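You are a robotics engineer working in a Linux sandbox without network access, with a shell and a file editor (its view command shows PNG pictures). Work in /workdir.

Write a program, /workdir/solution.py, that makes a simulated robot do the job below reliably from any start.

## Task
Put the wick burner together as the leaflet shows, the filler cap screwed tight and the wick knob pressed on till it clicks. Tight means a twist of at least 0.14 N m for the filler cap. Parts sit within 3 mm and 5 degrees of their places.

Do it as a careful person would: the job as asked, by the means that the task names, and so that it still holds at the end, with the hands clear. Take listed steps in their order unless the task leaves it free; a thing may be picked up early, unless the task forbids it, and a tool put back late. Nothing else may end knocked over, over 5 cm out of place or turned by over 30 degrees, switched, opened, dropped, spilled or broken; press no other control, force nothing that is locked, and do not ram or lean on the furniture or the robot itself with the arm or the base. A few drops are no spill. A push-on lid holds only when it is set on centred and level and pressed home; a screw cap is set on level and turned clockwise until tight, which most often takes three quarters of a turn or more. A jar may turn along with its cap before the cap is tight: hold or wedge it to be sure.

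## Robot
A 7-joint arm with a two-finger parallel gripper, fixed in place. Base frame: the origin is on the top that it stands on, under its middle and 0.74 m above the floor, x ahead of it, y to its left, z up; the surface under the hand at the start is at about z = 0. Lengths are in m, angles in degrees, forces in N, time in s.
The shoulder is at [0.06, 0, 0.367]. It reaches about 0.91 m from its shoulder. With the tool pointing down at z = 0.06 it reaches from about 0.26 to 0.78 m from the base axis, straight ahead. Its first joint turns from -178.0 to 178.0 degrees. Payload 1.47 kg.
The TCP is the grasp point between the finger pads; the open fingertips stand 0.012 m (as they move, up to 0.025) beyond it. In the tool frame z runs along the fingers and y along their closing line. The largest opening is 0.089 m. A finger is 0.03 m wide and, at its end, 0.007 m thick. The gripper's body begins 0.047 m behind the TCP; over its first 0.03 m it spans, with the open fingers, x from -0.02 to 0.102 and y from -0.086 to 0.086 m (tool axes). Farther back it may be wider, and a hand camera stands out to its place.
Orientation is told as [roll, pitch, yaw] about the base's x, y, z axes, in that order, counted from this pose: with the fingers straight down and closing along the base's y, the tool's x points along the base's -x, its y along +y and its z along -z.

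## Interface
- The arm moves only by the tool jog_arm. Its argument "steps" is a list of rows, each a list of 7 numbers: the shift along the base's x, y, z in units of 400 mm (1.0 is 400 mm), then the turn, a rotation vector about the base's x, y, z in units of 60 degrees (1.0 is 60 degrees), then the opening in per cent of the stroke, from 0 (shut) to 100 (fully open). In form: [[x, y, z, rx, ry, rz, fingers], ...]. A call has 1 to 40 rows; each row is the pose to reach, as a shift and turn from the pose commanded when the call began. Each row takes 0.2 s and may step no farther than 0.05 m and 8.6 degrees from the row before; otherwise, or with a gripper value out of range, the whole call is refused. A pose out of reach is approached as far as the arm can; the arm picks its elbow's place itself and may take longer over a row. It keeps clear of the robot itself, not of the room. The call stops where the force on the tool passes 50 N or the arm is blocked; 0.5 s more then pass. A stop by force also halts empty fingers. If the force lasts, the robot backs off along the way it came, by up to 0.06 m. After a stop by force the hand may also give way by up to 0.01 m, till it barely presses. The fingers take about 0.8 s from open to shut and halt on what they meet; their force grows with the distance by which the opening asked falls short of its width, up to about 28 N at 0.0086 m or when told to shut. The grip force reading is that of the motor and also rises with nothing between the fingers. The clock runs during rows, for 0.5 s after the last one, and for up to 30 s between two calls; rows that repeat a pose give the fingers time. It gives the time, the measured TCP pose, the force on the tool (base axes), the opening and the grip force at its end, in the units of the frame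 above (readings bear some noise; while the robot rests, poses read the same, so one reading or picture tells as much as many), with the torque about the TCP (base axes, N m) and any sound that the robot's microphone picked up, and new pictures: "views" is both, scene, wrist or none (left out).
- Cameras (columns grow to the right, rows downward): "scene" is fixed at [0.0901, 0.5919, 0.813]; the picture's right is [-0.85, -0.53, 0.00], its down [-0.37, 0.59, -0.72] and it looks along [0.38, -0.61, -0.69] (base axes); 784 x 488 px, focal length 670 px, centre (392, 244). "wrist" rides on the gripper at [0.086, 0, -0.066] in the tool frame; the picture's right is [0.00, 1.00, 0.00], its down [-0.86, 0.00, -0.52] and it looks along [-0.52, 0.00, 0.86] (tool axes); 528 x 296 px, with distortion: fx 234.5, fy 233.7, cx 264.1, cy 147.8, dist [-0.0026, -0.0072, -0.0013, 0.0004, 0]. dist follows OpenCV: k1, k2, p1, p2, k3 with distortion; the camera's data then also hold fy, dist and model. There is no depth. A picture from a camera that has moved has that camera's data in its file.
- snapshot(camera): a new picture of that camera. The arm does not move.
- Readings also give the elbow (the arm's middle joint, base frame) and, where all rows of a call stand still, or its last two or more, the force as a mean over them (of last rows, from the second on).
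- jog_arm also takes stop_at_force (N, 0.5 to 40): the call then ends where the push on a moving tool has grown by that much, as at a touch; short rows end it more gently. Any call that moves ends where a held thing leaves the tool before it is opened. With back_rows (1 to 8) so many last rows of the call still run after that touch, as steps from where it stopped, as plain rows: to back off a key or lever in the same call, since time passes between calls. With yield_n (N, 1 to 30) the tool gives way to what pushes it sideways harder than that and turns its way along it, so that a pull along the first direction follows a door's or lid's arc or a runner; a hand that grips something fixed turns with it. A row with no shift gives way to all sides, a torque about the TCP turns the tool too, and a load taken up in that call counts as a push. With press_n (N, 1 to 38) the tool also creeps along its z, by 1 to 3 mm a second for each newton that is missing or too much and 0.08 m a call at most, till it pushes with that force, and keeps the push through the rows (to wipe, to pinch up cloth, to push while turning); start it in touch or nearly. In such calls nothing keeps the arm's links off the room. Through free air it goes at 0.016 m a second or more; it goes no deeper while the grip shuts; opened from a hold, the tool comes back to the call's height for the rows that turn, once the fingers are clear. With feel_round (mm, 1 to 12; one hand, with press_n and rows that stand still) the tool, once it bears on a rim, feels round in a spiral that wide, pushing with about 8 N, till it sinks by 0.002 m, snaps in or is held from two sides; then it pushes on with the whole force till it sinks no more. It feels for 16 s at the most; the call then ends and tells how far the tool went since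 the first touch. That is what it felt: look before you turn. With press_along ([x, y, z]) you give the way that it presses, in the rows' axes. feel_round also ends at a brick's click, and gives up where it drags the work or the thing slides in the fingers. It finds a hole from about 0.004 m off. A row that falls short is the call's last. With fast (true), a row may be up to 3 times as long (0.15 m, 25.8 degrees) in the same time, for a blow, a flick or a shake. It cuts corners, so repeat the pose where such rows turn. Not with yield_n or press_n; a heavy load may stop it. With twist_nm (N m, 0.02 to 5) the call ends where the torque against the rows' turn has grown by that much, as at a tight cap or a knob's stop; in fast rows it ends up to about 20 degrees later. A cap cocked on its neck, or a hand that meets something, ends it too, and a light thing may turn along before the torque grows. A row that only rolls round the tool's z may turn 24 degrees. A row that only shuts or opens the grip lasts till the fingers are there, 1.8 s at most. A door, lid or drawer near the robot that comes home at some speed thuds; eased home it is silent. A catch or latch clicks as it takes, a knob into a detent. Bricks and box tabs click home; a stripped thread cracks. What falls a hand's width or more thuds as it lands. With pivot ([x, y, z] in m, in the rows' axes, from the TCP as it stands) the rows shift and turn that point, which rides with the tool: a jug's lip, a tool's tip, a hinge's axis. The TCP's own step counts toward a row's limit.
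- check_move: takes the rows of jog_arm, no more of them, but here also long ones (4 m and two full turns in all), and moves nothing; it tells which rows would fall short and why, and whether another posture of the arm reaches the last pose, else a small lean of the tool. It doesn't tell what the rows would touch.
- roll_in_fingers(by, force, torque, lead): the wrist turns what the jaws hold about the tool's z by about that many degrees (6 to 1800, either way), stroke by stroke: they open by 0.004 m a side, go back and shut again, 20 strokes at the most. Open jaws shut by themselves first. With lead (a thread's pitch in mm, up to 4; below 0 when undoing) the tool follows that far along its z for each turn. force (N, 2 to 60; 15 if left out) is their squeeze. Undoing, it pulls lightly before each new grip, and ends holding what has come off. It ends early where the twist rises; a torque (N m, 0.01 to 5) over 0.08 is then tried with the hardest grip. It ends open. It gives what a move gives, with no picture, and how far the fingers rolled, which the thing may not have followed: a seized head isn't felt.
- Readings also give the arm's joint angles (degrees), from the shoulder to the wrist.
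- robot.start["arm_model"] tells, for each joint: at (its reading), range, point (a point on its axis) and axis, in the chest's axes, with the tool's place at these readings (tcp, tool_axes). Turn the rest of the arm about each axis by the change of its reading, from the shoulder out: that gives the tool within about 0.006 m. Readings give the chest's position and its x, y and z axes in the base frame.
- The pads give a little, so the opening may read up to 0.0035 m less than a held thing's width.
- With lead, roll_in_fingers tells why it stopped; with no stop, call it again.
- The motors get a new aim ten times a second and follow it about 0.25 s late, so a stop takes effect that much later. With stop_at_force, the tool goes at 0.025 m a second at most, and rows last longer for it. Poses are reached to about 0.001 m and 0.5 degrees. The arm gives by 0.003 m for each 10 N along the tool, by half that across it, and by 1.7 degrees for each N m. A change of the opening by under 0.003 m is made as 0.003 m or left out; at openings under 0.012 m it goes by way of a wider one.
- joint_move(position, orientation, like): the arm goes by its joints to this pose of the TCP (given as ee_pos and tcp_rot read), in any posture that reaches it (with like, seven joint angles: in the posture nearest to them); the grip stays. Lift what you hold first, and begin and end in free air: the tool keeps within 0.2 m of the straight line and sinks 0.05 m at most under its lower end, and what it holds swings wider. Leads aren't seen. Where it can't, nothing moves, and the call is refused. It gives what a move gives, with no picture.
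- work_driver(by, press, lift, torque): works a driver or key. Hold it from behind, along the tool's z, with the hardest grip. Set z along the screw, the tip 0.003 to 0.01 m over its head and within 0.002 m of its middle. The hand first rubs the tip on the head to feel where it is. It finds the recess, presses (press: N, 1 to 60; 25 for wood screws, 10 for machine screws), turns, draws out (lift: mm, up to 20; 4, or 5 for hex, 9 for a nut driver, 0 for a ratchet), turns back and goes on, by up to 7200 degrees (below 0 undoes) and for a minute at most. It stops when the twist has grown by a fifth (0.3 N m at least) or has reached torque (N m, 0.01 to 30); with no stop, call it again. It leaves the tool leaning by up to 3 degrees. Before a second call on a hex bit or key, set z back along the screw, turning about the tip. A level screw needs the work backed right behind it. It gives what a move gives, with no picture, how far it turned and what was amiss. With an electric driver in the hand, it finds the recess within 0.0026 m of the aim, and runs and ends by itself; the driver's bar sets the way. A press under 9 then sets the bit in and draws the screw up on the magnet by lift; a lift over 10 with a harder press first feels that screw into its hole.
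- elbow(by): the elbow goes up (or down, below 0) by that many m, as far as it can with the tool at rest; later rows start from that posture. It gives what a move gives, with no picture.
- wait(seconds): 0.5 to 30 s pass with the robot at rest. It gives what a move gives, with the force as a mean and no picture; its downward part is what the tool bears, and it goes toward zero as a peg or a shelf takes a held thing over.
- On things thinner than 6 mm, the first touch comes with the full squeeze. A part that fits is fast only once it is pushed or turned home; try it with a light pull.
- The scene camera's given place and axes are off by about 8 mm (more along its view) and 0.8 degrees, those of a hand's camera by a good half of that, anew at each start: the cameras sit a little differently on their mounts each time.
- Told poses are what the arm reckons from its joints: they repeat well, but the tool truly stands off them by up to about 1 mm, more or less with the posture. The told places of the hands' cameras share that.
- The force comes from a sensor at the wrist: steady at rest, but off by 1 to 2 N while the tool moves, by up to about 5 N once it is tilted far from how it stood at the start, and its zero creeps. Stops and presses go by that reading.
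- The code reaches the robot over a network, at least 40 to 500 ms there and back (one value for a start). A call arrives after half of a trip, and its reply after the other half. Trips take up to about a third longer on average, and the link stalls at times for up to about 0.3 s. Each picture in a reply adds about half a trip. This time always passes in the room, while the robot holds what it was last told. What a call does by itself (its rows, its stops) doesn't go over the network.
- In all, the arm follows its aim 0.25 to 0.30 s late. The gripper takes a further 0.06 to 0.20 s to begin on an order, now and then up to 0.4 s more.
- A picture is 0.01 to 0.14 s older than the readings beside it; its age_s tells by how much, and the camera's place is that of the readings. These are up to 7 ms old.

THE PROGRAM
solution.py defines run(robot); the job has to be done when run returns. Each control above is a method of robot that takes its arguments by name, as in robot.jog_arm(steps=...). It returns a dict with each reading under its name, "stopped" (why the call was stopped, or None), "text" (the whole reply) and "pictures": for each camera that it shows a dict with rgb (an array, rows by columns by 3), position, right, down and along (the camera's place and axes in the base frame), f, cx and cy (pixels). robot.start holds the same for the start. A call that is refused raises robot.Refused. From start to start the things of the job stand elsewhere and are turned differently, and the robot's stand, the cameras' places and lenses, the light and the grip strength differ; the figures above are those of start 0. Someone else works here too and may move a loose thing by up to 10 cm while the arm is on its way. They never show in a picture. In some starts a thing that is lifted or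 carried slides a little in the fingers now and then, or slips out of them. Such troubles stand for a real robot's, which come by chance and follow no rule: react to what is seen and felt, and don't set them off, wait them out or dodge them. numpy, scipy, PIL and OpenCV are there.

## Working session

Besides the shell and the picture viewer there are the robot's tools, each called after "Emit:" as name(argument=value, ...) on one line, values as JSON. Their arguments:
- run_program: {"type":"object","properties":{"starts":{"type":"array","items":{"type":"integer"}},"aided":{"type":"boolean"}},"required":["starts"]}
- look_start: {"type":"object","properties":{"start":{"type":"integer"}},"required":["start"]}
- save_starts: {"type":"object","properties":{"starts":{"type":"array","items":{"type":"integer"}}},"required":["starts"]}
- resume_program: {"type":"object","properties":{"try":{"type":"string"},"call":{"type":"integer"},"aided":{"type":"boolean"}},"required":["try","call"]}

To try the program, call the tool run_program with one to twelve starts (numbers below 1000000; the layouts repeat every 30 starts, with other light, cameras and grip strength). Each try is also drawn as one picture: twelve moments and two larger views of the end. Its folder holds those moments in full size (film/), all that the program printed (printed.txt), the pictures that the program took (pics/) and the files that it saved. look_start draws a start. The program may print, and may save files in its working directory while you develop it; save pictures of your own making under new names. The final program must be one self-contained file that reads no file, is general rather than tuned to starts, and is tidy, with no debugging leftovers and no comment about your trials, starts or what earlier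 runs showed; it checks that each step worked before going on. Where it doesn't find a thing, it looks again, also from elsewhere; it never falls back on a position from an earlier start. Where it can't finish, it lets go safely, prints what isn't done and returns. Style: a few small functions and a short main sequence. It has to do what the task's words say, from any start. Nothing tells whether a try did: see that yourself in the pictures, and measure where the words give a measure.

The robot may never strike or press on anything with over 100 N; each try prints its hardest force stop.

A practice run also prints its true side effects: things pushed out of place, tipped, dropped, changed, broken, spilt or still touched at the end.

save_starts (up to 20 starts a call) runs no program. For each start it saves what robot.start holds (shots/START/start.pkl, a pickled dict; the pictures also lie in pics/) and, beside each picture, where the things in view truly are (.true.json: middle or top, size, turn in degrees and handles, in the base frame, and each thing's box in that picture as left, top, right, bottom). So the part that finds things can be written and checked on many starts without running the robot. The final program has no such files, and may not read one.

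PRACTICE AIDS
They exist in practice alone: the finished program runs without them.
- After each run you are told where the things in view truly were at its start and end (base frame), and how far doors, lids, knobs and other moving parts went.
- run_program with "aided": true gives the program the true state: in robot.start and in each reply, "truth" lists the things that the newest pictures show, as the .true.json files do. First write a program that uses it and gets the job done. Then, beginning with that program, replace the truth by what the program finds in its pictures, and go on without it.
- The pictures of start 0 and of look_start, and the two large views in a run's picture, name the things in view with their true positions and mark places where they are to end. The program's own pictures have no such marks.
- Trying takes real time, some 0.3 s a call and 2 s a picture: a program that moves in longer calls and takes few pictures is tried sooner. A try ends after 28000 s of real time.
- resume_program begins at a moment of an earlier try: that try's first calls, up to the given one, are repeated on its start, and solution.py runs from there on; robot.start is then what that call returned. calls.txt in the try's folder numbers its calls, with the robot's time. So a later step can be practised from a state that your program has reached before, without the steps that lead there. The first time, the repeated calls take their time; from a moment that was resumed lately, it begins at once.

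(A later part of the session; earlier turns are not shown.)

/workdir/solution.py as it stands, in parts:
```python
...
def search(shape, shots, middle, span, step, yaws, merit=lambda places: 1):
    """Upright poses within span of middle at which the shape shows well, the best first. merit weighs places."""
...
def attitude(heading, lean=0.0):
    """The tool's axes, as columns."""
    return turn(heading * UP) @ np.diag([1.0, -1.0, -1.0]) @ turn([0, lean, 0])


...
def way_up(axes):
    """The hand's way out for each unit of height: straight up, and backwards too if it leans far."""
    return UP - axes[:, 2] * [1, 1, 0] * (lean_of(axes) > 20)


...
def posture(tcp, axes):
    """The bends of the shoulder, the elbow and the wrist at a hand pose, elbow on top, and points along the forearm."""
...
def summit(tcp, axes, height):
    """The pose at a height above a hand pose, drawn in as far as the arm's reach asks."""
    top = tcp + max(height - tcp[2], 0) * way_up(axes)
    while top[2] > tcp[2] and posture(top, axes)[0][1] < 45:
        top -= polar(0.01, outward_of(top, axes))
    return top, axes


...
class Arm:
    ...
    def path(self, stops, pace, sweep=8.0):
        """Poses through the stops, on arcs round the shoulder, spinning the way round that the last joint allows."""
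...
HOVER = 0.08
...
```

```bash
cd /workdir && for s in 1; do sed -n '/===== knock/,$p' runs/027_start$s/notes.txt | cut -c1-190; done
```

```text
#59 t164 ===== knock filler cap
#62 t172 chose #0 of 19 twist 71 lean 0 room 20.0 posture [54. 41. 85.] [  3.  54.  11.  42.  -8.  85. -69.]
#63 t172 filler cap above 0.68 [0.73  0.003 0.   ] true-est [ 0.8 -0.8  0. ] tilt 0 yaw -176.0 [ 0.   0.  88.7] 
#65 t178 chose #0 of 83 twist 28 lean 0 room 15.1 posture [65. 67. 48.] [ -1.  55.   2.  70.  -2.  55. -28.]
#66 t178 filler cap look 0.77 [0.731 0.003 0.   ] true-est [-0.2 -0.5  0. ] tilt 0 yaw -176.0 [ 0.   0.  88.7] 
#69 t184 gap 0.0309 [-0.1, 0.0, 0.5]
#72 t187 filler cap lifted by grip [0.732 0.002 0.08 ] true-est [ 0.3 -0.2  0.7] tilt 0 yaw -176.0 [ 0.   0.1 88.7] 
#76 t203 chose #0 of 557 twist -0 lean -0 room 11.9 posture [ 31. 137.  12.] [-48.  19. -29. 139.  20.  26. -14.]
#76 t203 aside at [  0.1356  -0.4131   0.       0.       0.     340.    ]
#77 t203 filler cap aside by grip [ 0.136 -0.413  0.08 ] true-est [ 0.1  0.  -0.1] tilt 0 yaw 76.0 [ -0.1   0.2 -19.7] 
#79 t212    ! ["stopped in row 19: the force on the tool changed by as much as was asked; the commanded pose now lies on the row's line, as far along as the tool got"]
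#80 t214    ! ["stopped in row 4: the force on the tool changed by as much as was asked; the commanded pose now lies on the row's line, as far along as the tool got"]
#80 t214 foot above seat -0.1 [0.2, 0.2, 0.8]
#87 t230 chose #0 of 30 twist 7 lean 0 room 20.0 posture [  8. 113.  59.] [-44.  10. -37. 112.   7.  60. -12.]
#88 t230 filler cap above 0.78 [ 0.136 -0.414  0.   ] true-est [-0.5  0.6  0. ] tilt 0 yaw 75.0 [  0.   0. -20.] 
#90 t236 chose #0 of 213 twist -0 lean -34 room 14.6 posture [ 48. 100.  67.] [-57.  50. -30.  87.  20.  84. -13.]
#91 t236 filler cap look 0.78 [ 0.135 -0.415  0.   ] true-est [-0.  2.  0.] tilt 0 yaw 75.0 [  0.   0. -20.] 
#94 t242 gap 0.0309 [0.7, -1.4, 1.7]
#97 t246 filler cap lifted by grip [ 0.142 -0.459  0.08 ] true-est [-0.4  2.1 -1. ] tilt 0 yaw 74.0 [ -0.1  -0.  -20.1] 
#100 t259 chose #0 of 46 twist 15 lean 40 room 5.1 posture [ 50. 132.  42.] [ 105.  -39. -137.  148.   13.  -37.  -41.]
#100 t259 aside at [  0.5555  -0.2818   0.014  -48.5285 -57.6295  34.1952]
#101 t259 filler cap aside by grip [ 0.508 -0.264  0.094] true-est [ -9.1   2.4 -22.6] tilt 74 yaw 100.0 [-48.1 -57.6  34.3] 
#103 t270    ! ["stopped in row 20: the force on the tool changed by as much as was asked; the commanded pose now lies on the row's line, as far along as the tool got"]
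#104 t272    ! ["stopped in row 3: the force on the tool changed by as much as was asked; the commanded pose now lies on the row's line, as far along as the tool got"]
#104 t272 foot above seat 3.7 [0.4, -0.4, 0.8]
#110 t286 chose #0 of 28 twist -10 lean 0 room 20.0 posture [39. 67. 74.] [-22.  40. -15.  66.  10.  75.   6.]
#111 t286 filler cap above 0.80 [ 0.541 -0.275  0.   ] true-est [-0.6  0.2 -5. ] tilt 90 yaw 67.0 [ 0.   0.  67.1] 
#113 t291 chose #0 of 10 twist 43 lean 0 room 20.0 posture [ 34. 109.  37.] [-24.  34.  -6. 110.   5.  36. -47.]
#117 t298 chose #0 of 7 twist 109 lean 0 room 20.0 posture [ 34. 108.  38.] [ -30.   34.    0.  108.   -0.   38. -108.]
#119 t298    ? row 6, 7, 8, 9 (row 6: joint 7 at its end (1 is at the shoulder); short by 0.001 m and 47.0 
#120 t298    ? row 6, 7, 8, 9 (row 6: joint 7 at its end (1 is at the shoulder); short by 0.002 m and 49.0 
#121 t298    ? row 6, 7, 8, 9 (row 6: joint 7 at its end (1 is at the shoulder); short by 0.0 m and 47.0 de
#124 t308 chose #0 of 5 twist -47 lean 0 room 20.0 posture [ 34. 109.  37.] [-16.  35. -14. 109.  13.  38.  38.]
#125 t308 examined 3 [np.float64(0.47), np.float64(0.76)] [np.float64(0.61), np.float64(0.0), np.float64(-0.17), np.float64(-0.17)]
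#125 t308 filler cap examined lying [ 0.54  -0.276  0.   ] true-est [-0.1  0.9 -5. ] tilt 90 yaw 67.0 [ 0.   0.  65.1] 
#128 t315 chose #0 of 27 twist 42 lean 0 room 20.0 posture [29. 82. 68.] [-22.  29.  -3.  82.   1.  68. -43.]
#129 t315 filler cap above 0.77 [ 0.54  -0.274  0.   ] true-est [ 0.2 -1.2 -5. ] tilt 90 yaw 67.0 [  -0.    -0.  -114.3] 
#131 t320 chose #0 of 8 twist 5 lean -15 room 9.0 posture [54. 86. 56.] [-22.  45. -10.  88.   6.  63.  -8.]
#132 t320 filler cap look 0.76 [ 0.54  -0.276  0.   ] true-est [-0.2  1.3 -5. ] tilt 90 yaw 67.0 [  -0.    -0.  -114.2] 
#135 t326 gap 0.0309 [0.2, -0.5, 1.3]
#138 t329 filler cap lifted by grip [ 0.54  -0.277  0.08 ] true-est [-1.   0.6 -4.9] tilt 91 yaw 62.0 [   0.3    0.  -114.1] 
#141 t339 chose #0 of 28 twist -0 lean -15 room 15.0 posture [ 39. 115.  41.] [-59.  32. -32. 116.  20.  53. -14.]
#141 t339 aside at [   0.0629   -0.45      0.        0.        0.     -179.6316]
#142 t339 filler cap aside by grip [ 0.063 -0.451  0.08 ] true-est [ 0.4  0.5 -5.1] tilt 91 yaw -4.0 [  -0.5   -0.3 -179.6] 
#144 t348    ! ["stopped in row 19: the force on the tool changed by as much as was asked; the commanded pose now lies on the row's line, as far along as the tool got"]
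#145 t350    ! ["stopped in row 4: the force on the tool changed by as much as was asked; the commanded pose now lies on the row's line, as far along as the tool got"]
#145 t350 foot above seat 0.7 [0.2, -0.4, 1.0]
#147 t353 ===== right filler cap
#152 t368 chose #0 of 34 twist -10 lean 0 room 20.0 posture [ 13. 106.  61.] [-55.  17. -40. 105.  12.  62.   2.]
#153 t368 filler cap above 0.81 [ 0.063 -0.45   0.   ] true-est [ 0.5  0.3 -5. ] tilt 90 yaw 0.0 [  0.    0.  178.7] 
#155 t374 chose #0 of 10 twist 54 lean 0 room 20.0 posture [ 19. 134.  27.] [-59.  23. -29. 133.  23.  29. -70.]
#159 t381 chose #0 of 3 twist 143 lean 0 room 20.0 posture [ 20. 132.  27.] [ -59.   24.  -30.  131.   23.   30. -160.]
#161 t381    ? row 6, 7, 8 (row 6: joint 7 at its end (1 is at the shoulder); short by 0.0 m and 54.0 degre
#162 t381    ? row 6, 7, 8, 9 (row 6: joint 7 at its end (1 is at the shoulder); short by 0.0 m and 70.0 de
#163 t381    ? row 6, 7, 8, 9, 10 (row 6: joint 7 at its end (1 is at the shoulder); short by 0.0 m and 81.
#164 t381    ? row 6, 7, 8, 9, 10 (row 6: joint 7 at its end (1 is at the shoulder); short by 0.003 m and 7
#165 t381    ? row 6, 7, 8, 9 (row 6: joint 2, 7 at its end (1 is at the shoulder); short by 0.003 m and 94
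#166 t381    ? row 6, 7, 8, 9, 10 (row 6: joint 7 at its end (1 is at the shoulder); short by 0.001 m and 8
#167 t381    ? row 7, 8, 9, 10 (row 7: joint 7 at its end (1 is at the shoulder); short by 0.001 m and 59.0
#168 t381    ? row 6, 7, 8, 9 (row 6: joint 2, 7 at its end (1 is at the shoulder); short by 0.002 m and 73
#169 t381    ? row 6, 7, 8, 9 (row 6: joint 7 at its end (1 is at the shoulder); short by 0.002 m and 85.0 
#172 t393 chose #0 of 12 twist -12 lean 0 room 20.0 posture [ 19. 134.  27.] [-60.  22. -28. 133.  22.  28.  -4.]
#173 t393 examined 3 [np.float64(0.47), np.float64(0.78)] [np.float64(0.3), np.float64(0.46), np.float64(-0.08), np.float64(-0.08)]
#173 t393 filler cap examined lying [ 0.063 -0.45   0.   ] true-est [ 0.3  0.4 -5. ] tilt 90 yaw 0.0 [  0.    0.  358.7] 
#174 t393    ? row 2, 3, 4, 5 (row 2: the arm would meet the robot's body; short by 0.007 m and 2.0 degrees
#175 t393    ? row 3, 4, 5, 6 (row 3: the arm would meet the robot's body; short by 0.029 m and 7.0 degrees
#178 t400 chose #2 of 12 twist -2 lean 30 room 17.3 posture [ 40. 150.  39.] [-96.  17.  10. 164.  10. -31.  -6.]
#179 t400 filler cap look 0.70 [ 0.062 -0.45   0.   ] true-est [ 0.6  0.1 -5. ] tilt 90 yaw 0.0 [0. 0. 0.] 
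#182 t407 gap 0.0309 [-0.5, 0.7, 0.2]
#185 t410 filler cap lifted by grip [ 0.062 -0.41   0.08 ] true-est [-0.4  0.7 -4.9] tilt 91 yaw -2.0 [-0.  0.  0.] 
#188 t424    ! ["out of reach, approached as far as the arm can: row 8 (row 8: the arm would meet the robot's body; short by 0.034 m and 0.0 degrees)"]
#189 t424    ? row 3, 4, 5 (row 3: the arm would meet the robot's body; short by 0.105 m and 0.0 degrees; a
#190 t424    ? row 4 (row 4: the arm would meet the robot's body; short by 0.072 m and 0.0 degrees; another
#193 t431 chose #3 of 5 twist -0 lean 30 room 6.9 posture [ 45. 127.  22.] [-129.  -81.  102.  132.  119.   58.  -62.]
#193 t431 aside at [ 0.5555 -0.2818  0.      0.      0.     60.3684]
#194 t431 filler cap aside by grip [ 0.521 -0.262  0.08 ] true-est [-0.3  0.7 -6. ] tilt 91 yaw 57.0 [ 0.2  0.1 60.1] 
#196 t441    ! ["stopped in row 20: the force on the tool changed by as much as was asked; the commanded pose now lies on the row's line, as far along as the tool got"]
#197 t443    ! ["stopped in row 4: the force on the tool changed by as much as was asked; the commanded pose now lies on the row's line, as far along as the tool got"]
#197 t443 foot above seat 1.1 [0.2, -0.3, 1.1]
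#203 t458 chose #0 of 28 twist -10 lean 0 room 20.0 posture [39. 67. 74.] [-25.  39.  -9.  67.   6.  74.   8.]
#204 t458 filler cap above 0.79 [ 0.554 -0.278  0.   ] true-est [-0.3  0.1 -5. ] tilt 90 yaw 61.0 [ 0.   0.  63.6] 
#206 t463 chose #0 of 11 twist 43 lean 0 room 20.0 posture [ 36. 106.  39.] [-29.  36.  -1. 106.   1.  39. -44.]
#210 t470 chose #0 of 8 twist 108 lean 0 room 20.0 posture [ 36. 105.  39.] [ -35.   37.    5.  104.   -5.   39. -105.]
#212 t470    ? row 6, 7, 8, 9 (row 6: joint 7 at its end (1 is at the shoulder); short by 0.001 m and 48.0 
#213 t470    ? row 6, 7, 8, 9 (row 6: joint 7 at its end (1 is at the shoulder); short by 0.001 m and 50.0 
#214 t470    ? row 6, 7, 8, 9 (row 6: joint 7 at its end (1 is at the shoulder); short by 0.0 m and 47.0 de
#217 t479 chose #0 of 5 twist -48 lean 0 room 20.0 posture [ 36. 106.  39.] [-19.  36. -11. 106.  10.  39.  41.]
#218 t479 examined 3 [np.float64(0.45), np.float64(0.77)] [np.float64(0.0), np.float64(0.0), np.float64(-0.11), np.float64(-0.11)]
#218 t479 filler cap examined lying [ 0.554 -0.278  0.   ] true-est [-0.1  0.4 -5. ] tilt 90 yaw 61.0 [ 0.   0.  58.5] 
#221 t488    ! ['stops so far: 1, the hardest at 54 N', 'stopped in row 7: the force on the tool passed its limit at 54 N (the readings are from after the stop); the commanded pose is now th
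#221 t488 TROUBLE filler cap stopped in row 7: the force on the tool passed its limit at 54 N (the readings are from after the stop); the commanded pose is now the measured one
#222 t489    ! ['stops so far: 1, the hardest at 54 N']
#223 t492    ! ['stops so far: 1, the hardest at 54 N']
#223 t492 ===== knock wick knob
#224 t496    ! ['stops so far: 1, the hardest at 54 N']
#225 t502    ! ['stops so far: 1, the hardest at 54 N']
#227 t505    ! ['stops so far: 1, the hardest at 54 N']
#227 t505 chose #0 of 23 twist 6 lean 0 room 20.0 posture [-41. 157.  64.] [-13. -41.  -4. 157.  -3.  64.  -3.]
#228 t505 wick knob above 0.67 [ 0.231 -0.064  0.   ] true-est [1.6 0.1 0. ] tilt 0 yaw -158.0 [ 0.   0.  88.7] 
#228 t505 TROUBLE wick knob the hand cannot get there
#229 t507    ! ['stops so far: 1, the hardest at 54 N']
#230 t510    ! ['stops so far: 1, the hardest at 54 N']
#230 t510 ===== knock narrow sleeve
#231 t512    ! ['stops so far: 1, the hardest at 54 N']
#233 t516    ! ['stops so far: 1, the hardest at 54 N']
#233 t516 chose #0 of 33 twist 7 lean 0 room 20.0 posture [27. 86. 67.] [ 3. 27. 10. 86. -5. 67. -4.]
#234 t516 narrow sleeve above 0.57 [0.57  0.088 0.   ] true-est [ 0.8 -0.6  0. ] tilt 0 yaw -163.0 [ 0.   0.  88.7] 
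#234 t516 check tank 0.48 [-0.0089 -0.0107  0.      0.      0.      5.953 ]
#236 t522    ! ['stops so far: 1, the hardest at 54 N']
#236 t522 chose #0 of 261 twist -1 lean 0 room 20.0 posture [ 34. 117.  29.] [  2.  23.   8. 117.  -4.  40.   4.]
#237 t522 narrow sleeve look 0.59 [0.57  0.087 0.   ] true-est [ 0.7 -0.   0. ] tilt 0 yaw -163.0 [ 0.   0.  88.7] 
#238 t523    ! ['stops so far: 1, the hardest at 54 N']
#239 t526    ! ['stops so far: 1, the hardest at 54 N']
#240 t528    ! ['stops so far: 1, the hardest at 54 N']
#240 t528 gap 0.0 [0.3, -0.3, 0.4]
#241 t530    ! ['stops so far: 1, the hardest at 54 N']
#241 t530 TROUBLE narrow sleeve the grip missed
#242 t532    ! ['stops so far: 1, the hardest at 54 N']
#243 t534    ! ['stops so far: 1, the hardest at 54 N']
#243 t534 ===== knock wide sleeve
#244 t538    ! ['stops so far: 1, the hardest at 54 N']
#246 t542    ! ['stops so far: 1, the hardest at 54 N']
#246 t542 chose #0 of 29 twist -31 lean 0 room 20.0 posture [56. 37. 87.] [-10.  58.  -5.  35.   4.  88.  30.]
#247 t542 wide sleeve above 0.43 [ 0.68  -0.085  0.   ] true-est [ 0.5 -0.4  0. ] tilt 0 yaw -179.0 [ 0.   0.  88.7] 
#247 t542 check narrow sleeve 0.35 [-0.0872 -0.0393  0.      0.      0.      0.    ]
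#249 t547    ! ['stops so far: 1, the hardest at 54 N']
#249 t547 chose #0 of 393 twist 0 lean 0 room 20.0 posture [48. 87. 44.] [-11.  40.  -0.  87.   0.  53.  -0.]
#250 t547 wide sleeve look 0.51 [ 0.68  -0.085  0.   ] true-est [ 0.5 -0.2  0. ] tilt 0 yaw -179.0 [ 0.   0.  88.7] 
#251 t549    ! ['stops so far: 1, the hardest at 54 N']
#252 t552    ! ['stops so far: 1, the hardest at 54 N']
#253 t553    ! ['stops so far: 1, the hardest at 54 N']
#253 t553 gap 0.0051 [0.0, -0.3, 0.3]
#254 t555    ! ['stops so far: 1, the hardest at 54 N']
#255 t556    ! ['stops so far: 1, the hardest at 54 N']
#256 t556 wide sleeve lifted by grip [ 0.681 -0.085  0.08 ] true-est [ 0.2 -0.6  0.5] tilt 0 yaw -179.0 [-0.5  0.3 88.7] 
#258 t564    ! ['stops so far: 1, the hardest at 54 N']
#259 t568    ! ['stops so far: 1, the hardest at 54 N']
#260 t570    ! ['stops so far: 1, the hardest at 54 N']
#260 t570 chose #0 of 762 twist 3 lean -0 room 20.0 posture [ 23. 133.  24.] [-52.  14. -31. 132.  12.  37. -12.]
#260 t570 aside at [ 0.1599 -0.4388  0.      0.      0.     20.    ]
#261 t570 wide sleeve aside by grip [ 0.16  -0.438  0.08 ] true-est [-0.9  0.   0. ] tilt 0 yaw 112.0 [ 0.1 -0.2 20. ] 
#262 t572    ! ['heard: thud', 'stops so far: 1, the hardest at 54 N', 'stopped in row 4: the held thing left the tool; the commanded pose is now the measured one']
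#262 t572 TROUBLE wide sleeve the wide sleeve slipped out of the fingers
#263 t574    ! ['stops so far: 1, the hardest at 54 N']
#264 t576    ! ['stops so far: 1, the hardest at 54 N']
#264 t576 ===== knock wind shield
#265 t580    ! ['stops so far: 1, the hardest at 54 N']
#266 t582    ! ['stops so far: 1, the hardest at 54 N']
#268 t586    ! ['stops so far: 1, the hardest at 54 N']
#268 t586 chose #0 of 30 twist -5 lean 0 room 20.0 posture [-19. 141.  58.] [-27. -19. -11. 141.  -4.  58.   8.]
#269 t586 wind shield above 0.82 [ 0.285 -0.168  0.   ] true-est [ 0.3 -0.3  0. ] tilt 0 yaw 179.0 [ 0.   0.  88.7] 
#269 t586 check narrow sleeve 0.35 [-0.0863 -0.0394  0.      0.      0.      0.    ]
#271 t592    ! ['stops so far: 1, the hardest at 54 N']
#271 t592 chose #0 of 337 twist -86 lean 0 room 20.0 posture [  6. 156.  18.] [-38. -10.   2. 154.   0.  36.  85.]
#272 t592 wind shield look 0.82 [ 0.284 -0.168  0.   ] true-est [ 1.  -0.3  0. ] tilt 0 yaw 179.0 [ 0.   0.  88.7] 
#273 t594    ! ['stops so far: 1, the hardest at 54 N']
#274 t597    ! ['stops so far: 1, the hardest at 54 N']
#275 t599    ! ['stops so far: 1, the hardest at 54 N']
#275 t599 gap 0.0048 [0.4, -0.3, 0.6]
#276 t600    ! ['stops so far: 1, the hardest at 54 N']
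#277 t602    ! ['stops so far: 1, the hardest at 54 N']
#278 t602 wind shield lifted by grip [ 0.284 -0.167  0.08 ] true-est [-0.7 -1.3 -0.9] tilt 0 yaw -179.0 [ 0.1  0.  88.7] 
#280 t607    ! ['stops so far: 1, the hardest at 54 N']
#281 t611    ! ['stops so far: 1, the hardest at 54 N']
#281 t611 chose #0 of 105 twist 2 lean 0 room 20.0 posture [52. 77. 51.] [-22.  46.  14.  76. -12.  60.   4.]
#281 t611 aside at [  0.6906  -0.1949   0.       0.       0.     200.    ]
#282 t611 wind shield aside by grip [ 0.691 -0.194  0.08 ] true-est [ 1.7 -0.6 -2. ] tilt 1 yaw -68.0 [   0.3    0.  -159.8] 
#283 t616    ! ['stops so far: 1, the hardest at 54 N']
#284 t621    ! ['stops so far: 1, the hardest at 54 N', "stopped in row 20: the force on the tool changed by as much as was asked; the commanded pose now lies on the row's line, as far along
#285 t622    ! ['stops so far: 1, the hardest at 54 N', "stopped in row 4: the force on the tool changed by as much as was asked; the commanded pose now lies on the row's line, as far along 
#285 t622 foot above seat -0.5 [0.3, -0.2, -0.4]
#286 t624    ! ['stops so far: 1, the hardest at 54 N']
#287 t625    ! ['stops so far: 1, the hardest at 54 N']
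#288 t629    ! ['stops so far: 1, the hardest at 54 N']
#290 t633    ! ['stops so far: 1, the hardest at 54 N']
#290 t633 chose #0 of 23 twist -79 lean 0 room 20.0 posture [45. 57. 78.] [-26.  44.   4.  58.  -2.  78.  80.]
#291 t633 wind shield above 0.77 [ 0.692 -0.196  0.   ] true-est [0.1 0.5 0. ] tilt 0 yaw -68.0 [  -0.   -0. -160.] 
#291 t633 check narrow sleeve 0.18 [-0.0876 -0.0373  0.      0.      0.      0.    ]
#293 t639    ! ['stops so far: 1, the hardest at 54 N']
#294 t640    ! ['stops so far: 1, the hardest at 54 N']
#294 t640 chose #0 of 32 twist 3 lean 35 room 20.0 posture [ 43. 113.  10.] [-29.  25.   6. 126.  -0.  -6.  -4.]
#295 t640 wind shield look 0.76 [ 0.692 -0.196  0.   ] true-est [0.5 0.1 0. ] tilt 0 yaw -68.0 [  -0.   -0. -160.] 
#296 t642    ! ['stops so far: 1, the hardest at 54 N']
#297 t645    ! ['stops so far: 1, the hardest at 54 N']
#298 t647    ! ['stops so far: 1, the hardest at 54 N']
#298 t647 gap 0.0044 [1.0, -0.7, 0.9]
#299 t649    ! ['stops so far: 1, the hardest at 54 N']
#300 t650    ! ['stops so far: 1, the hardest at 54 N']
#301 t650 wind shield lifted by grip [ 0.648 -0.18   0.081] true-est [-1.  -0.8 -1.7] tilt 0 yaw -68.0 [   0.2    0.3 -159.9] 
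#303 t656    ! ['stops so far: 1, the hardest at 54 N']
#304 t660    ! ['stops so far: 1, the hardest at 54 N']
#305 t662    ! ['stops so far: 1, the hardest at 54 N']
#305 t662 chose #0 of 57 twist -3 lean -55 room 20.0 posture [57. 83. 95.] [-90.  64. -13.  57.  11. 116.  -2.]
#305 t662 aside at [  0.106   -0.2965   0.0619  36.2329 -98.2524  90.6157]
#306 t662 wind shield aside by grip [ 0.095 -0.36   0.141] true-est [ -6.3 -49.8 -87.1] tilt 90 yaw 169.0 [ 36.8 -98.4  90.5] 
#307 t664    ! ['stops so far: 1, the hardest at 54 N', "stopped in row 4: the force on the tool changed by as much as was asked; the commanded pose now lies on the row's line, as far along 
#308 t666    ! ['stops so far: 1, the hardest at 54 N', "stopped in row 6: the force on the tool changed by as much as was asked; the commanded pose now lies on the row's line, as far along 
#309 t668    ! ['stops so far: 1, the hardest at 54 N', "stopped in row 5: the force on the tool changed by as much as was asked; the commanded pose now lies on the row's line, as far along 
#310 t669    ! ['stops so far: 1, the hardest at 54 N', "stopped in row 5: the force on the tool changed by as much as was asked; the commanded pose now lies on the row's line, as far along 
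#310 t669 foot above seat 72.2 [1.1, -2.2, 1.4]
#310 t669 TROUBLE wind shield it does not stand on the table
#311 t671    ! ['stops so far: 1, the hardest at 54 N']
#312 t674    ! ['out of reach, approached as far as the arm can: row 9 (row 9: the arm is stretched; short by 0.009 m and 0.0 degrees)', 'stops so far: 1, the hardest at 54 N']
#312 t674 cpu 82
```

```bash
cd /workdir && cat > tmp/nv.sh <<'E'
#!/bin/sh
# nv.sh run [from-pattern] : compact notes
sed -n "/${2:-.}/,\$p" runs/$1/notes.txt | grep -v "   ? \|changed by as much\|lifted by\|! \['stops so far[^']*'\]\| gap \|aside by" | sed 's/np.float64//g; s/ t[0-9]* / /; s/  */ /g; s/posture \[[^]]*\]//; s/true-est//' | cut -c1-${3:-130}
E
cat > tmp/mv.sh <<'E'
#!/bin/sh
# mv.sh run from to
awk -v a=$2 -v b=$3 '{n=substr($1,2)+0; if(n>=a&&n<=b) print}' runs/$1/moves.txt | sed "s/stops so far[^']*//; s/the commanded pose.*//; s/the force on the tool//; s/, /,/g; s/ T \[[^]]*\]//; s/jog_ t=[0-9]* //" | cut -c1-${4:-200}
E
chmod +x tmp/*.sh; tmp/mv.sh 027_start1 98 100; tmp/mv.sh 027_start1 186 193; tmp/mv.sh 027_start1 217 221;  tmp/mv.sh 027_start1 303 310; for s in 7 15; do grep -h "TROUBLE\|aside at\|examined\|foot above" runs/027_start$s/notes.txt | sed 's/np.float64//g;s/  */ /g' | cut -c1-120; done
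```

```text
#99 [0.3065,-0.3225,0.3326] [0.2,14.3,138.5] F [0.1,-0.6,0.3] gap 0.0309 27.9 J [-29.5,-24.3,-22.7,142.3,-9.5,46.5,-4.3]  
#100 [0.481,-0.2547,0.1093] [-0.2,39.8,160.0] F [0.5,-0.6,-0.3] gap 0.0309 27.8 J [104.7,-39.1,-137.1,148.0,12.8,-36.9,-41.0]  
#187 [0.2981,-0.1209,0.3349] [-0.2,30.0,152.2] F [0.2,-0.8,-0.5] gap 0.0309 27.5 J [-69.1,-89.1,32.9,171.2,51.4,72.6,-38.4]  
#188 [0.3251,0.0484,0.3097] [0.0,29.9,-169.3] F [0.8,-0.5,0.5] gap 0.0309 28.3 J [-59.7,-113.4,42.8,171.7,73.0,103.5,-53.6]  ["out of reach,approached as far as the arm can: row 8 (row 8: the arm woul
#192 [0.4619,-0.2277,0.2235] [0.4,30.3,150.1] F [0.0,-0.1,0.0] gap 0.0303 28.0 J [-115.0,-75.0,83.3,145.5,101.5,63.2,-58.4]  
#193 [0.5109,-0.2556,0.1125] [0.1,29.8,150.0] F [0.2,0.0,0.0] gap 0.0303 28.3 J [-129.3,-81.0,102.5,132.5,118.7,57.9,-62.2]  
#217 [0.5528,-0.273,0.108] [-0.2,-0.1,103.3] F [0.4,-0.2,0.6] gap 0.0357 0.1 J [-19.1,36.2,-10.8,105.8,10.4,38.9,40.7]  
#220 [0.4244,-0.1989,0.2739] [0.3,35.3,149.0] F [0.0,0.1,0.2] gap 0.0394 0.1 J [-21.5,-20.9,-14.3,162.2,-37.6,3.6,31.5]  
#221 [0.4976,-0.2508,0.1348] [-4.0,35.7,146.6] F [-0.7,-0.5,1.3] gap 0.0394 0.1 J [-177.0,-32.4,135.3,141.8,-46.1,-34.1,51.6]  ['','stopped in row 7:  passed its limit at 54 N (the readings are from a
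#303 [0.3125,-0.3804,0.4111] [0.0,-6.1,123.8] F [0.7,-0.1,-1.2] gap 0.0044 26.5 J [-58.4,0.6,2.0,101.3,0.0,84.1,-0.2]  ['']
#304 [0.0164,-0.4505,0.2144] [0.2,-54.6,80.3] F [1.0,-2.5,0.5] gap 0.0044 26.2 J [-89.0,54.5,-13.8,61.8,9.6,119.5,-2.9]  ['']
#305 [0.0187,-0.4592,0.1483] [0.5,-55.3,80.1] F [1.0,-2.3,-0.1] gap 0.0044 26.3 J [-89.7,63.5,-13.1,56.9,10.8,116.1,-2.5]  ['']
#307 [0.0192,-0.4553,0.1433] [0.5,-55.3,80.0] F [1.0,-2.1,-0.2] gap 0.0044 26.2 J [-89.3,62.7,-13.2,59.2,10.8,114.6,-2.6] {'stop_at_force': 4} ['',"stopped in row 4:  changed by as much as was asked; 
#308 [0.0196,-0.4534,0.1419] [0.0,-55.5,80.6] F [0.7,-2.1,1.1] gap 0.0044 26.4 J [-89.3,62.6,-13.1,59.7,10.8,114.4,-2.9] {'stop_at_force': 4} ['',"stopped in row 6:  changed by as much as was asked; 
#309 [0.0194,-0.4525,0.1408] [-0.7,-55.5,80.6] F [1.0,-2.4,1.6] gap 0.0044 25.9 J [-89.6,62.5,-13.1,60.2,11.2,114.1,-3.0] {'stop_at_force': 4} ['',"stopped in row 5:  changed by as much as was asked; 
#310 [0.019,-0.4526,0.1406] [-0.7,-55.3,80.7] F [1.1,-2.2,1.4] gap 0.0044 26.0 J [-89.5,62.3,-13.1,60.6,11.1,113.8,-3.1] {'stop_at_force': 4} ['',"stopped in row 5:  changed by as much as was asked; 
#84 t232 aside at [ 0.6838 -0.2155 0. 0. 0. 100. ]
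#89 t247 foot above seat 0.1 [-0.1, 0.3, 1.3]
#104 t280 TROUBLE filler cap the grip missed
#113 t299 TROUBLE wick knob the hand cannot get there
#131 t340 aside at [ 0.5988 -0.1861 0. 0. 0. 80. ]
#134 t347 foot above seat 18.2 [-0.4, 0.0, 0.1]
#134 t347 TROUBLE narrow sleeve it does not stand on the table
#153 t387 aside at [ 0.5142 -0.232 0. 0. 0. 80. ]
#157 t399 foot above seat -0.2 [-0.3, 0.0, 0.3]
#176 t442 aside at [ 0.7118 -0.1039 0.0442 -50.369 -88.7072 110.3734]
#180 t449 foot above seat 75.2 [-0.4, 0.3, 1.6]
#180 t449 TROUBLE wide sleeve it does not stand on the table
#200 t494 aside at [ 0.6579 -0.2796 0. 0. 0. 20. ]
#204 t506 foot above seat -0.1 [-0.4, -0.1, -1.6]
#223 t544 TROUBLE wind shield the hand cannot get there
#73 t191 TROUBLE filler cap the filler cap slipped out of the fingers
#94 t238 aside at [ 0.1305 -0.3836 0. 0. 0. 40. ]
#98 t249 foot above seat -0.2 [0.6, 0.3, 0.2]
#118 t295 aside at [ 0.4449 -0.1681 0. 0. 0. 66.4112]
#122 t307 foot above seat -0.1 [0.6, -0.2, 0.4]
#143 t343 examined 3 [(0.42), (0.29)] [(0.0), (0.0), (-0.01), (-0.01)]
#143 t343 wick knob examined standing [ 0.447 -0.171 0. ] true-est [-0.5 0.4 0. ] tilt 0 yaw 176.0 [ 0. 0. 40.] 
#158 t376 aside at [ 0.6206 0.103 0. 0. 0. 20. ]
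#162 t387 foot above seat 0.1 [0.1, -0.5, 0.8]
#181 t428 aside at [ 0.1413 -0.4426 0. 0. 0. 280. ]
#185 t438 foot above seat 1.2 [0.2, -0.2, 0.7]
#207 t481 aside at [ 0.4774 -0.237 0. 0. 0. 80. ]
#211 t492 foot above seat 0.5 [0.7, -0.3, 0.5]
#229 t537 aside at [ 0.1196 -0.3246 0.0232 73.2084 -12.8524 17.0234]
#232 t549 foot above seat -6.8 [0.0, -1.2, 2.9]
#232 t549 TROUBLE narrow sleeve it does not stand on the table
#253 t595 aside at [ 0.1617 -0.3453 0. 0. 0. 300. ]
#256 t600 foot above seat 45.4 [0.5, 0.1, 0.8]
#256 t600 TROUBLE wide sleeve it does not stand on the table
#275 t638 aside at [ 0.59 -0.2097 0. 0. 0. 120. ]
#279 t649 foot above seat 0.1 [0.9, 0.2, -2.0]
#299 t689 aside at [ 0.1127 -0.3561 0. 0. 0. 8.4112]
#303 t696 foot above seat 49.7 [0.5, 0.3, -1.5]
#303 t696 TROUBLE wind shield it does not stand on the table
```

View /workdir/runs/027_start1/film.png

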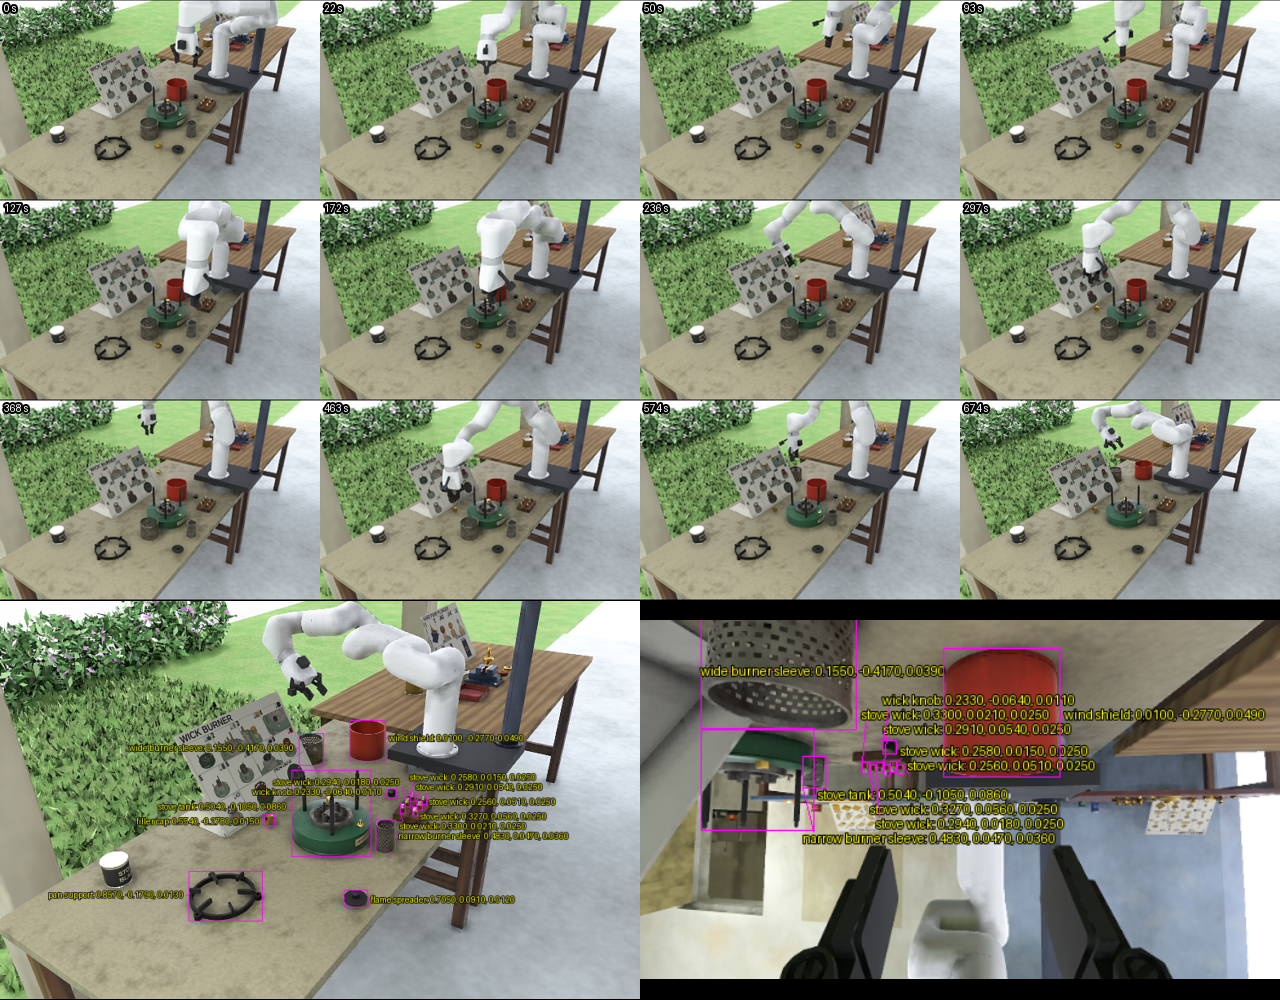

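```bash
cd /workdir
cat > tmp/t1.py <<'E'
import sys; sys.path.insert(0,'/workdir/tmp')
exec(open('/workdir/solution.py').read())
def cond(r,l,new):
    tcp=np.array([.06+r,0,.03]); ax=attitude(0,l); ab=tcp+HOVER*way_up(ax)
    top,_=summit(ab,attitude(0) if new else ax,.32)
    P=[posture(ab+s*(top-ab),attitude(0,l*(1-s*new)))[0] for s in np.linspace(0,1,9)]+[posture(tcp+h*way_up(ax),ax)[0] for h in (0,.04)]
    P=np.array(P); return '%3.0f/%3.0f'%(np.hypot(P[:,0],P[:,2]).min(),P[:,1].max())
for new in (0,1):
  print('lean 0 8 16 24 30 35 40 48 56')
  for r in np.arange(.3,.86,.05): print('%.2f'%r,*[cond(r,l,new) for l in (0,8,16,24,30,35,40,48,56)])
E
python tmp/t1.py; python - <<'E'
import glob,re,numpy as np
# elbow drift per call in the normal runs
n=0
for f in sorted(glob.glob('/workdir/runs/026_*/moves.txt')):
    J=[(int(l.split()[0][1:]),np.array(re.search(r' J \[(.*?)\]',l)[1].split(','),float)) for l in open(f) if ' J [' in l]
    print(f[18:27],[(c,int(j[1]),int(j[2]),int(j[5])) for (_,i),(c,j) in zip(J[8:],J[9:]) if abs(j[2])>60 and abs(i[2])<=60])
E
```

```text
lean 0 8 16 24 30 35 40 48 56
0.30  12/164   5/170  11/176  24/196  39/203  41/203  45/203 100/196  93/203
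0.35  19/154   8/161   2/167  19/185  27/194  37/203  51/203  50/203 126/198
0.40  26/144  15/151   6/157  12/176  22/185  29/192  38/203  50/203  62/201
0.45  34/133  23/140  12/147   7/167  16/176  24/183  32/190  48/203  60/203
0.50  41/122  30/130  20/136   1/158  11/167  18/174  27/182  39/193  54/203
0.55  50/109  38/118  27/125   8/149   4/158  13/166  21/173  34/184  48/196
0.60  60/ 96  47/105  36/113  14/139   3/150   6/158  15/165  29/176  41/185
0.65  72/ 79  58/ 91  46/100  21/129  10/140   1/148  10/156  23/167  36/175
0.70  87/ 57  71/ 72  57/ 84  28/119  16/130   6/139   3/146  18/157  32/166
0.75  98/ 46  84/ 54  72/ 64  36/107  23/119  13/128   3/136  13/147  29/156
0.80  98/ 46  87/ 52  81/ 50  45/ 93  31/107  20/117  11/126  12/137  27/146
0.85  98/ 46  87/ 52  82/ 49  57/ 76  40/ 93  29/105  20/114  15/126  27/135
lean 0 8 16 24 30 35 40 48 56
0.30  12/164   5/170  11/175  19/186  27/190  36/193  37/196  42/203  68/203
0.35  19/154   8/160   4/166  13/176  18/180  21/183  25/185  33/189  35/192
0.40  26/144  15/150   8/156   7/167   8/171  14/174  17/176  20/179  26/182
0.45  34/133  23/140  15/146   6/158   3/162   7/164   7/167  13/170  16/173
0.50  41/122  30/129  22/136  12/148   8/152   6/155   2/158   8/161   6/164
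0.55  50/109  39/118  31/125  20/138  15/142  13/145   9/148   9/151   3/154
0.60  60/ 96  48/105  39/113  28/127  23/132  21/135  17/138  16/142  11/145
0.65  72/ 79  58/ 90  48/100  35/115  31/121  28/125  25/128  22/132  19/134
0.70  87/ 57  71/ 72  59/ 84  45/102  40/109  36/113  34/116  30/120  28/124
0.75  98/ 46  88/ 52  73/ 64  54/ 87  48/ 95  44/100  41/104  38/109  35/112
0.80  98/ 46  98/ 46  89/ 49  66/ 70  58/ 79  52/ 85  48/ 90  44/ 97  40/102
0.85  98/ 46  98/ 46  98/ 46  80/ 54  70/ 63  62/ 71  57/ 77  51/ 84  46/ 91
start101/ []
start102/ [(15, -23, 75, 11), (51, -25, -60, 71)]
start103/ [(14, -28, 69, 10)]
start104/ []
start75/m []
start82/m [(14, -31, 65, 11)]
start90/m []
start93/m [(492, -51, -91, 44), (535, -53, -60, 61), (584, 27, -60, 50), (625, 39, -76, 56), (671, 32, -67, 52)]
start94/m []
start95/m []
start96/m [(263, -70, -103, 53)]
start98/m [(55, 43, -74, 59), (104, 23, -60, 45), (134, -29, -110, 32)]
```

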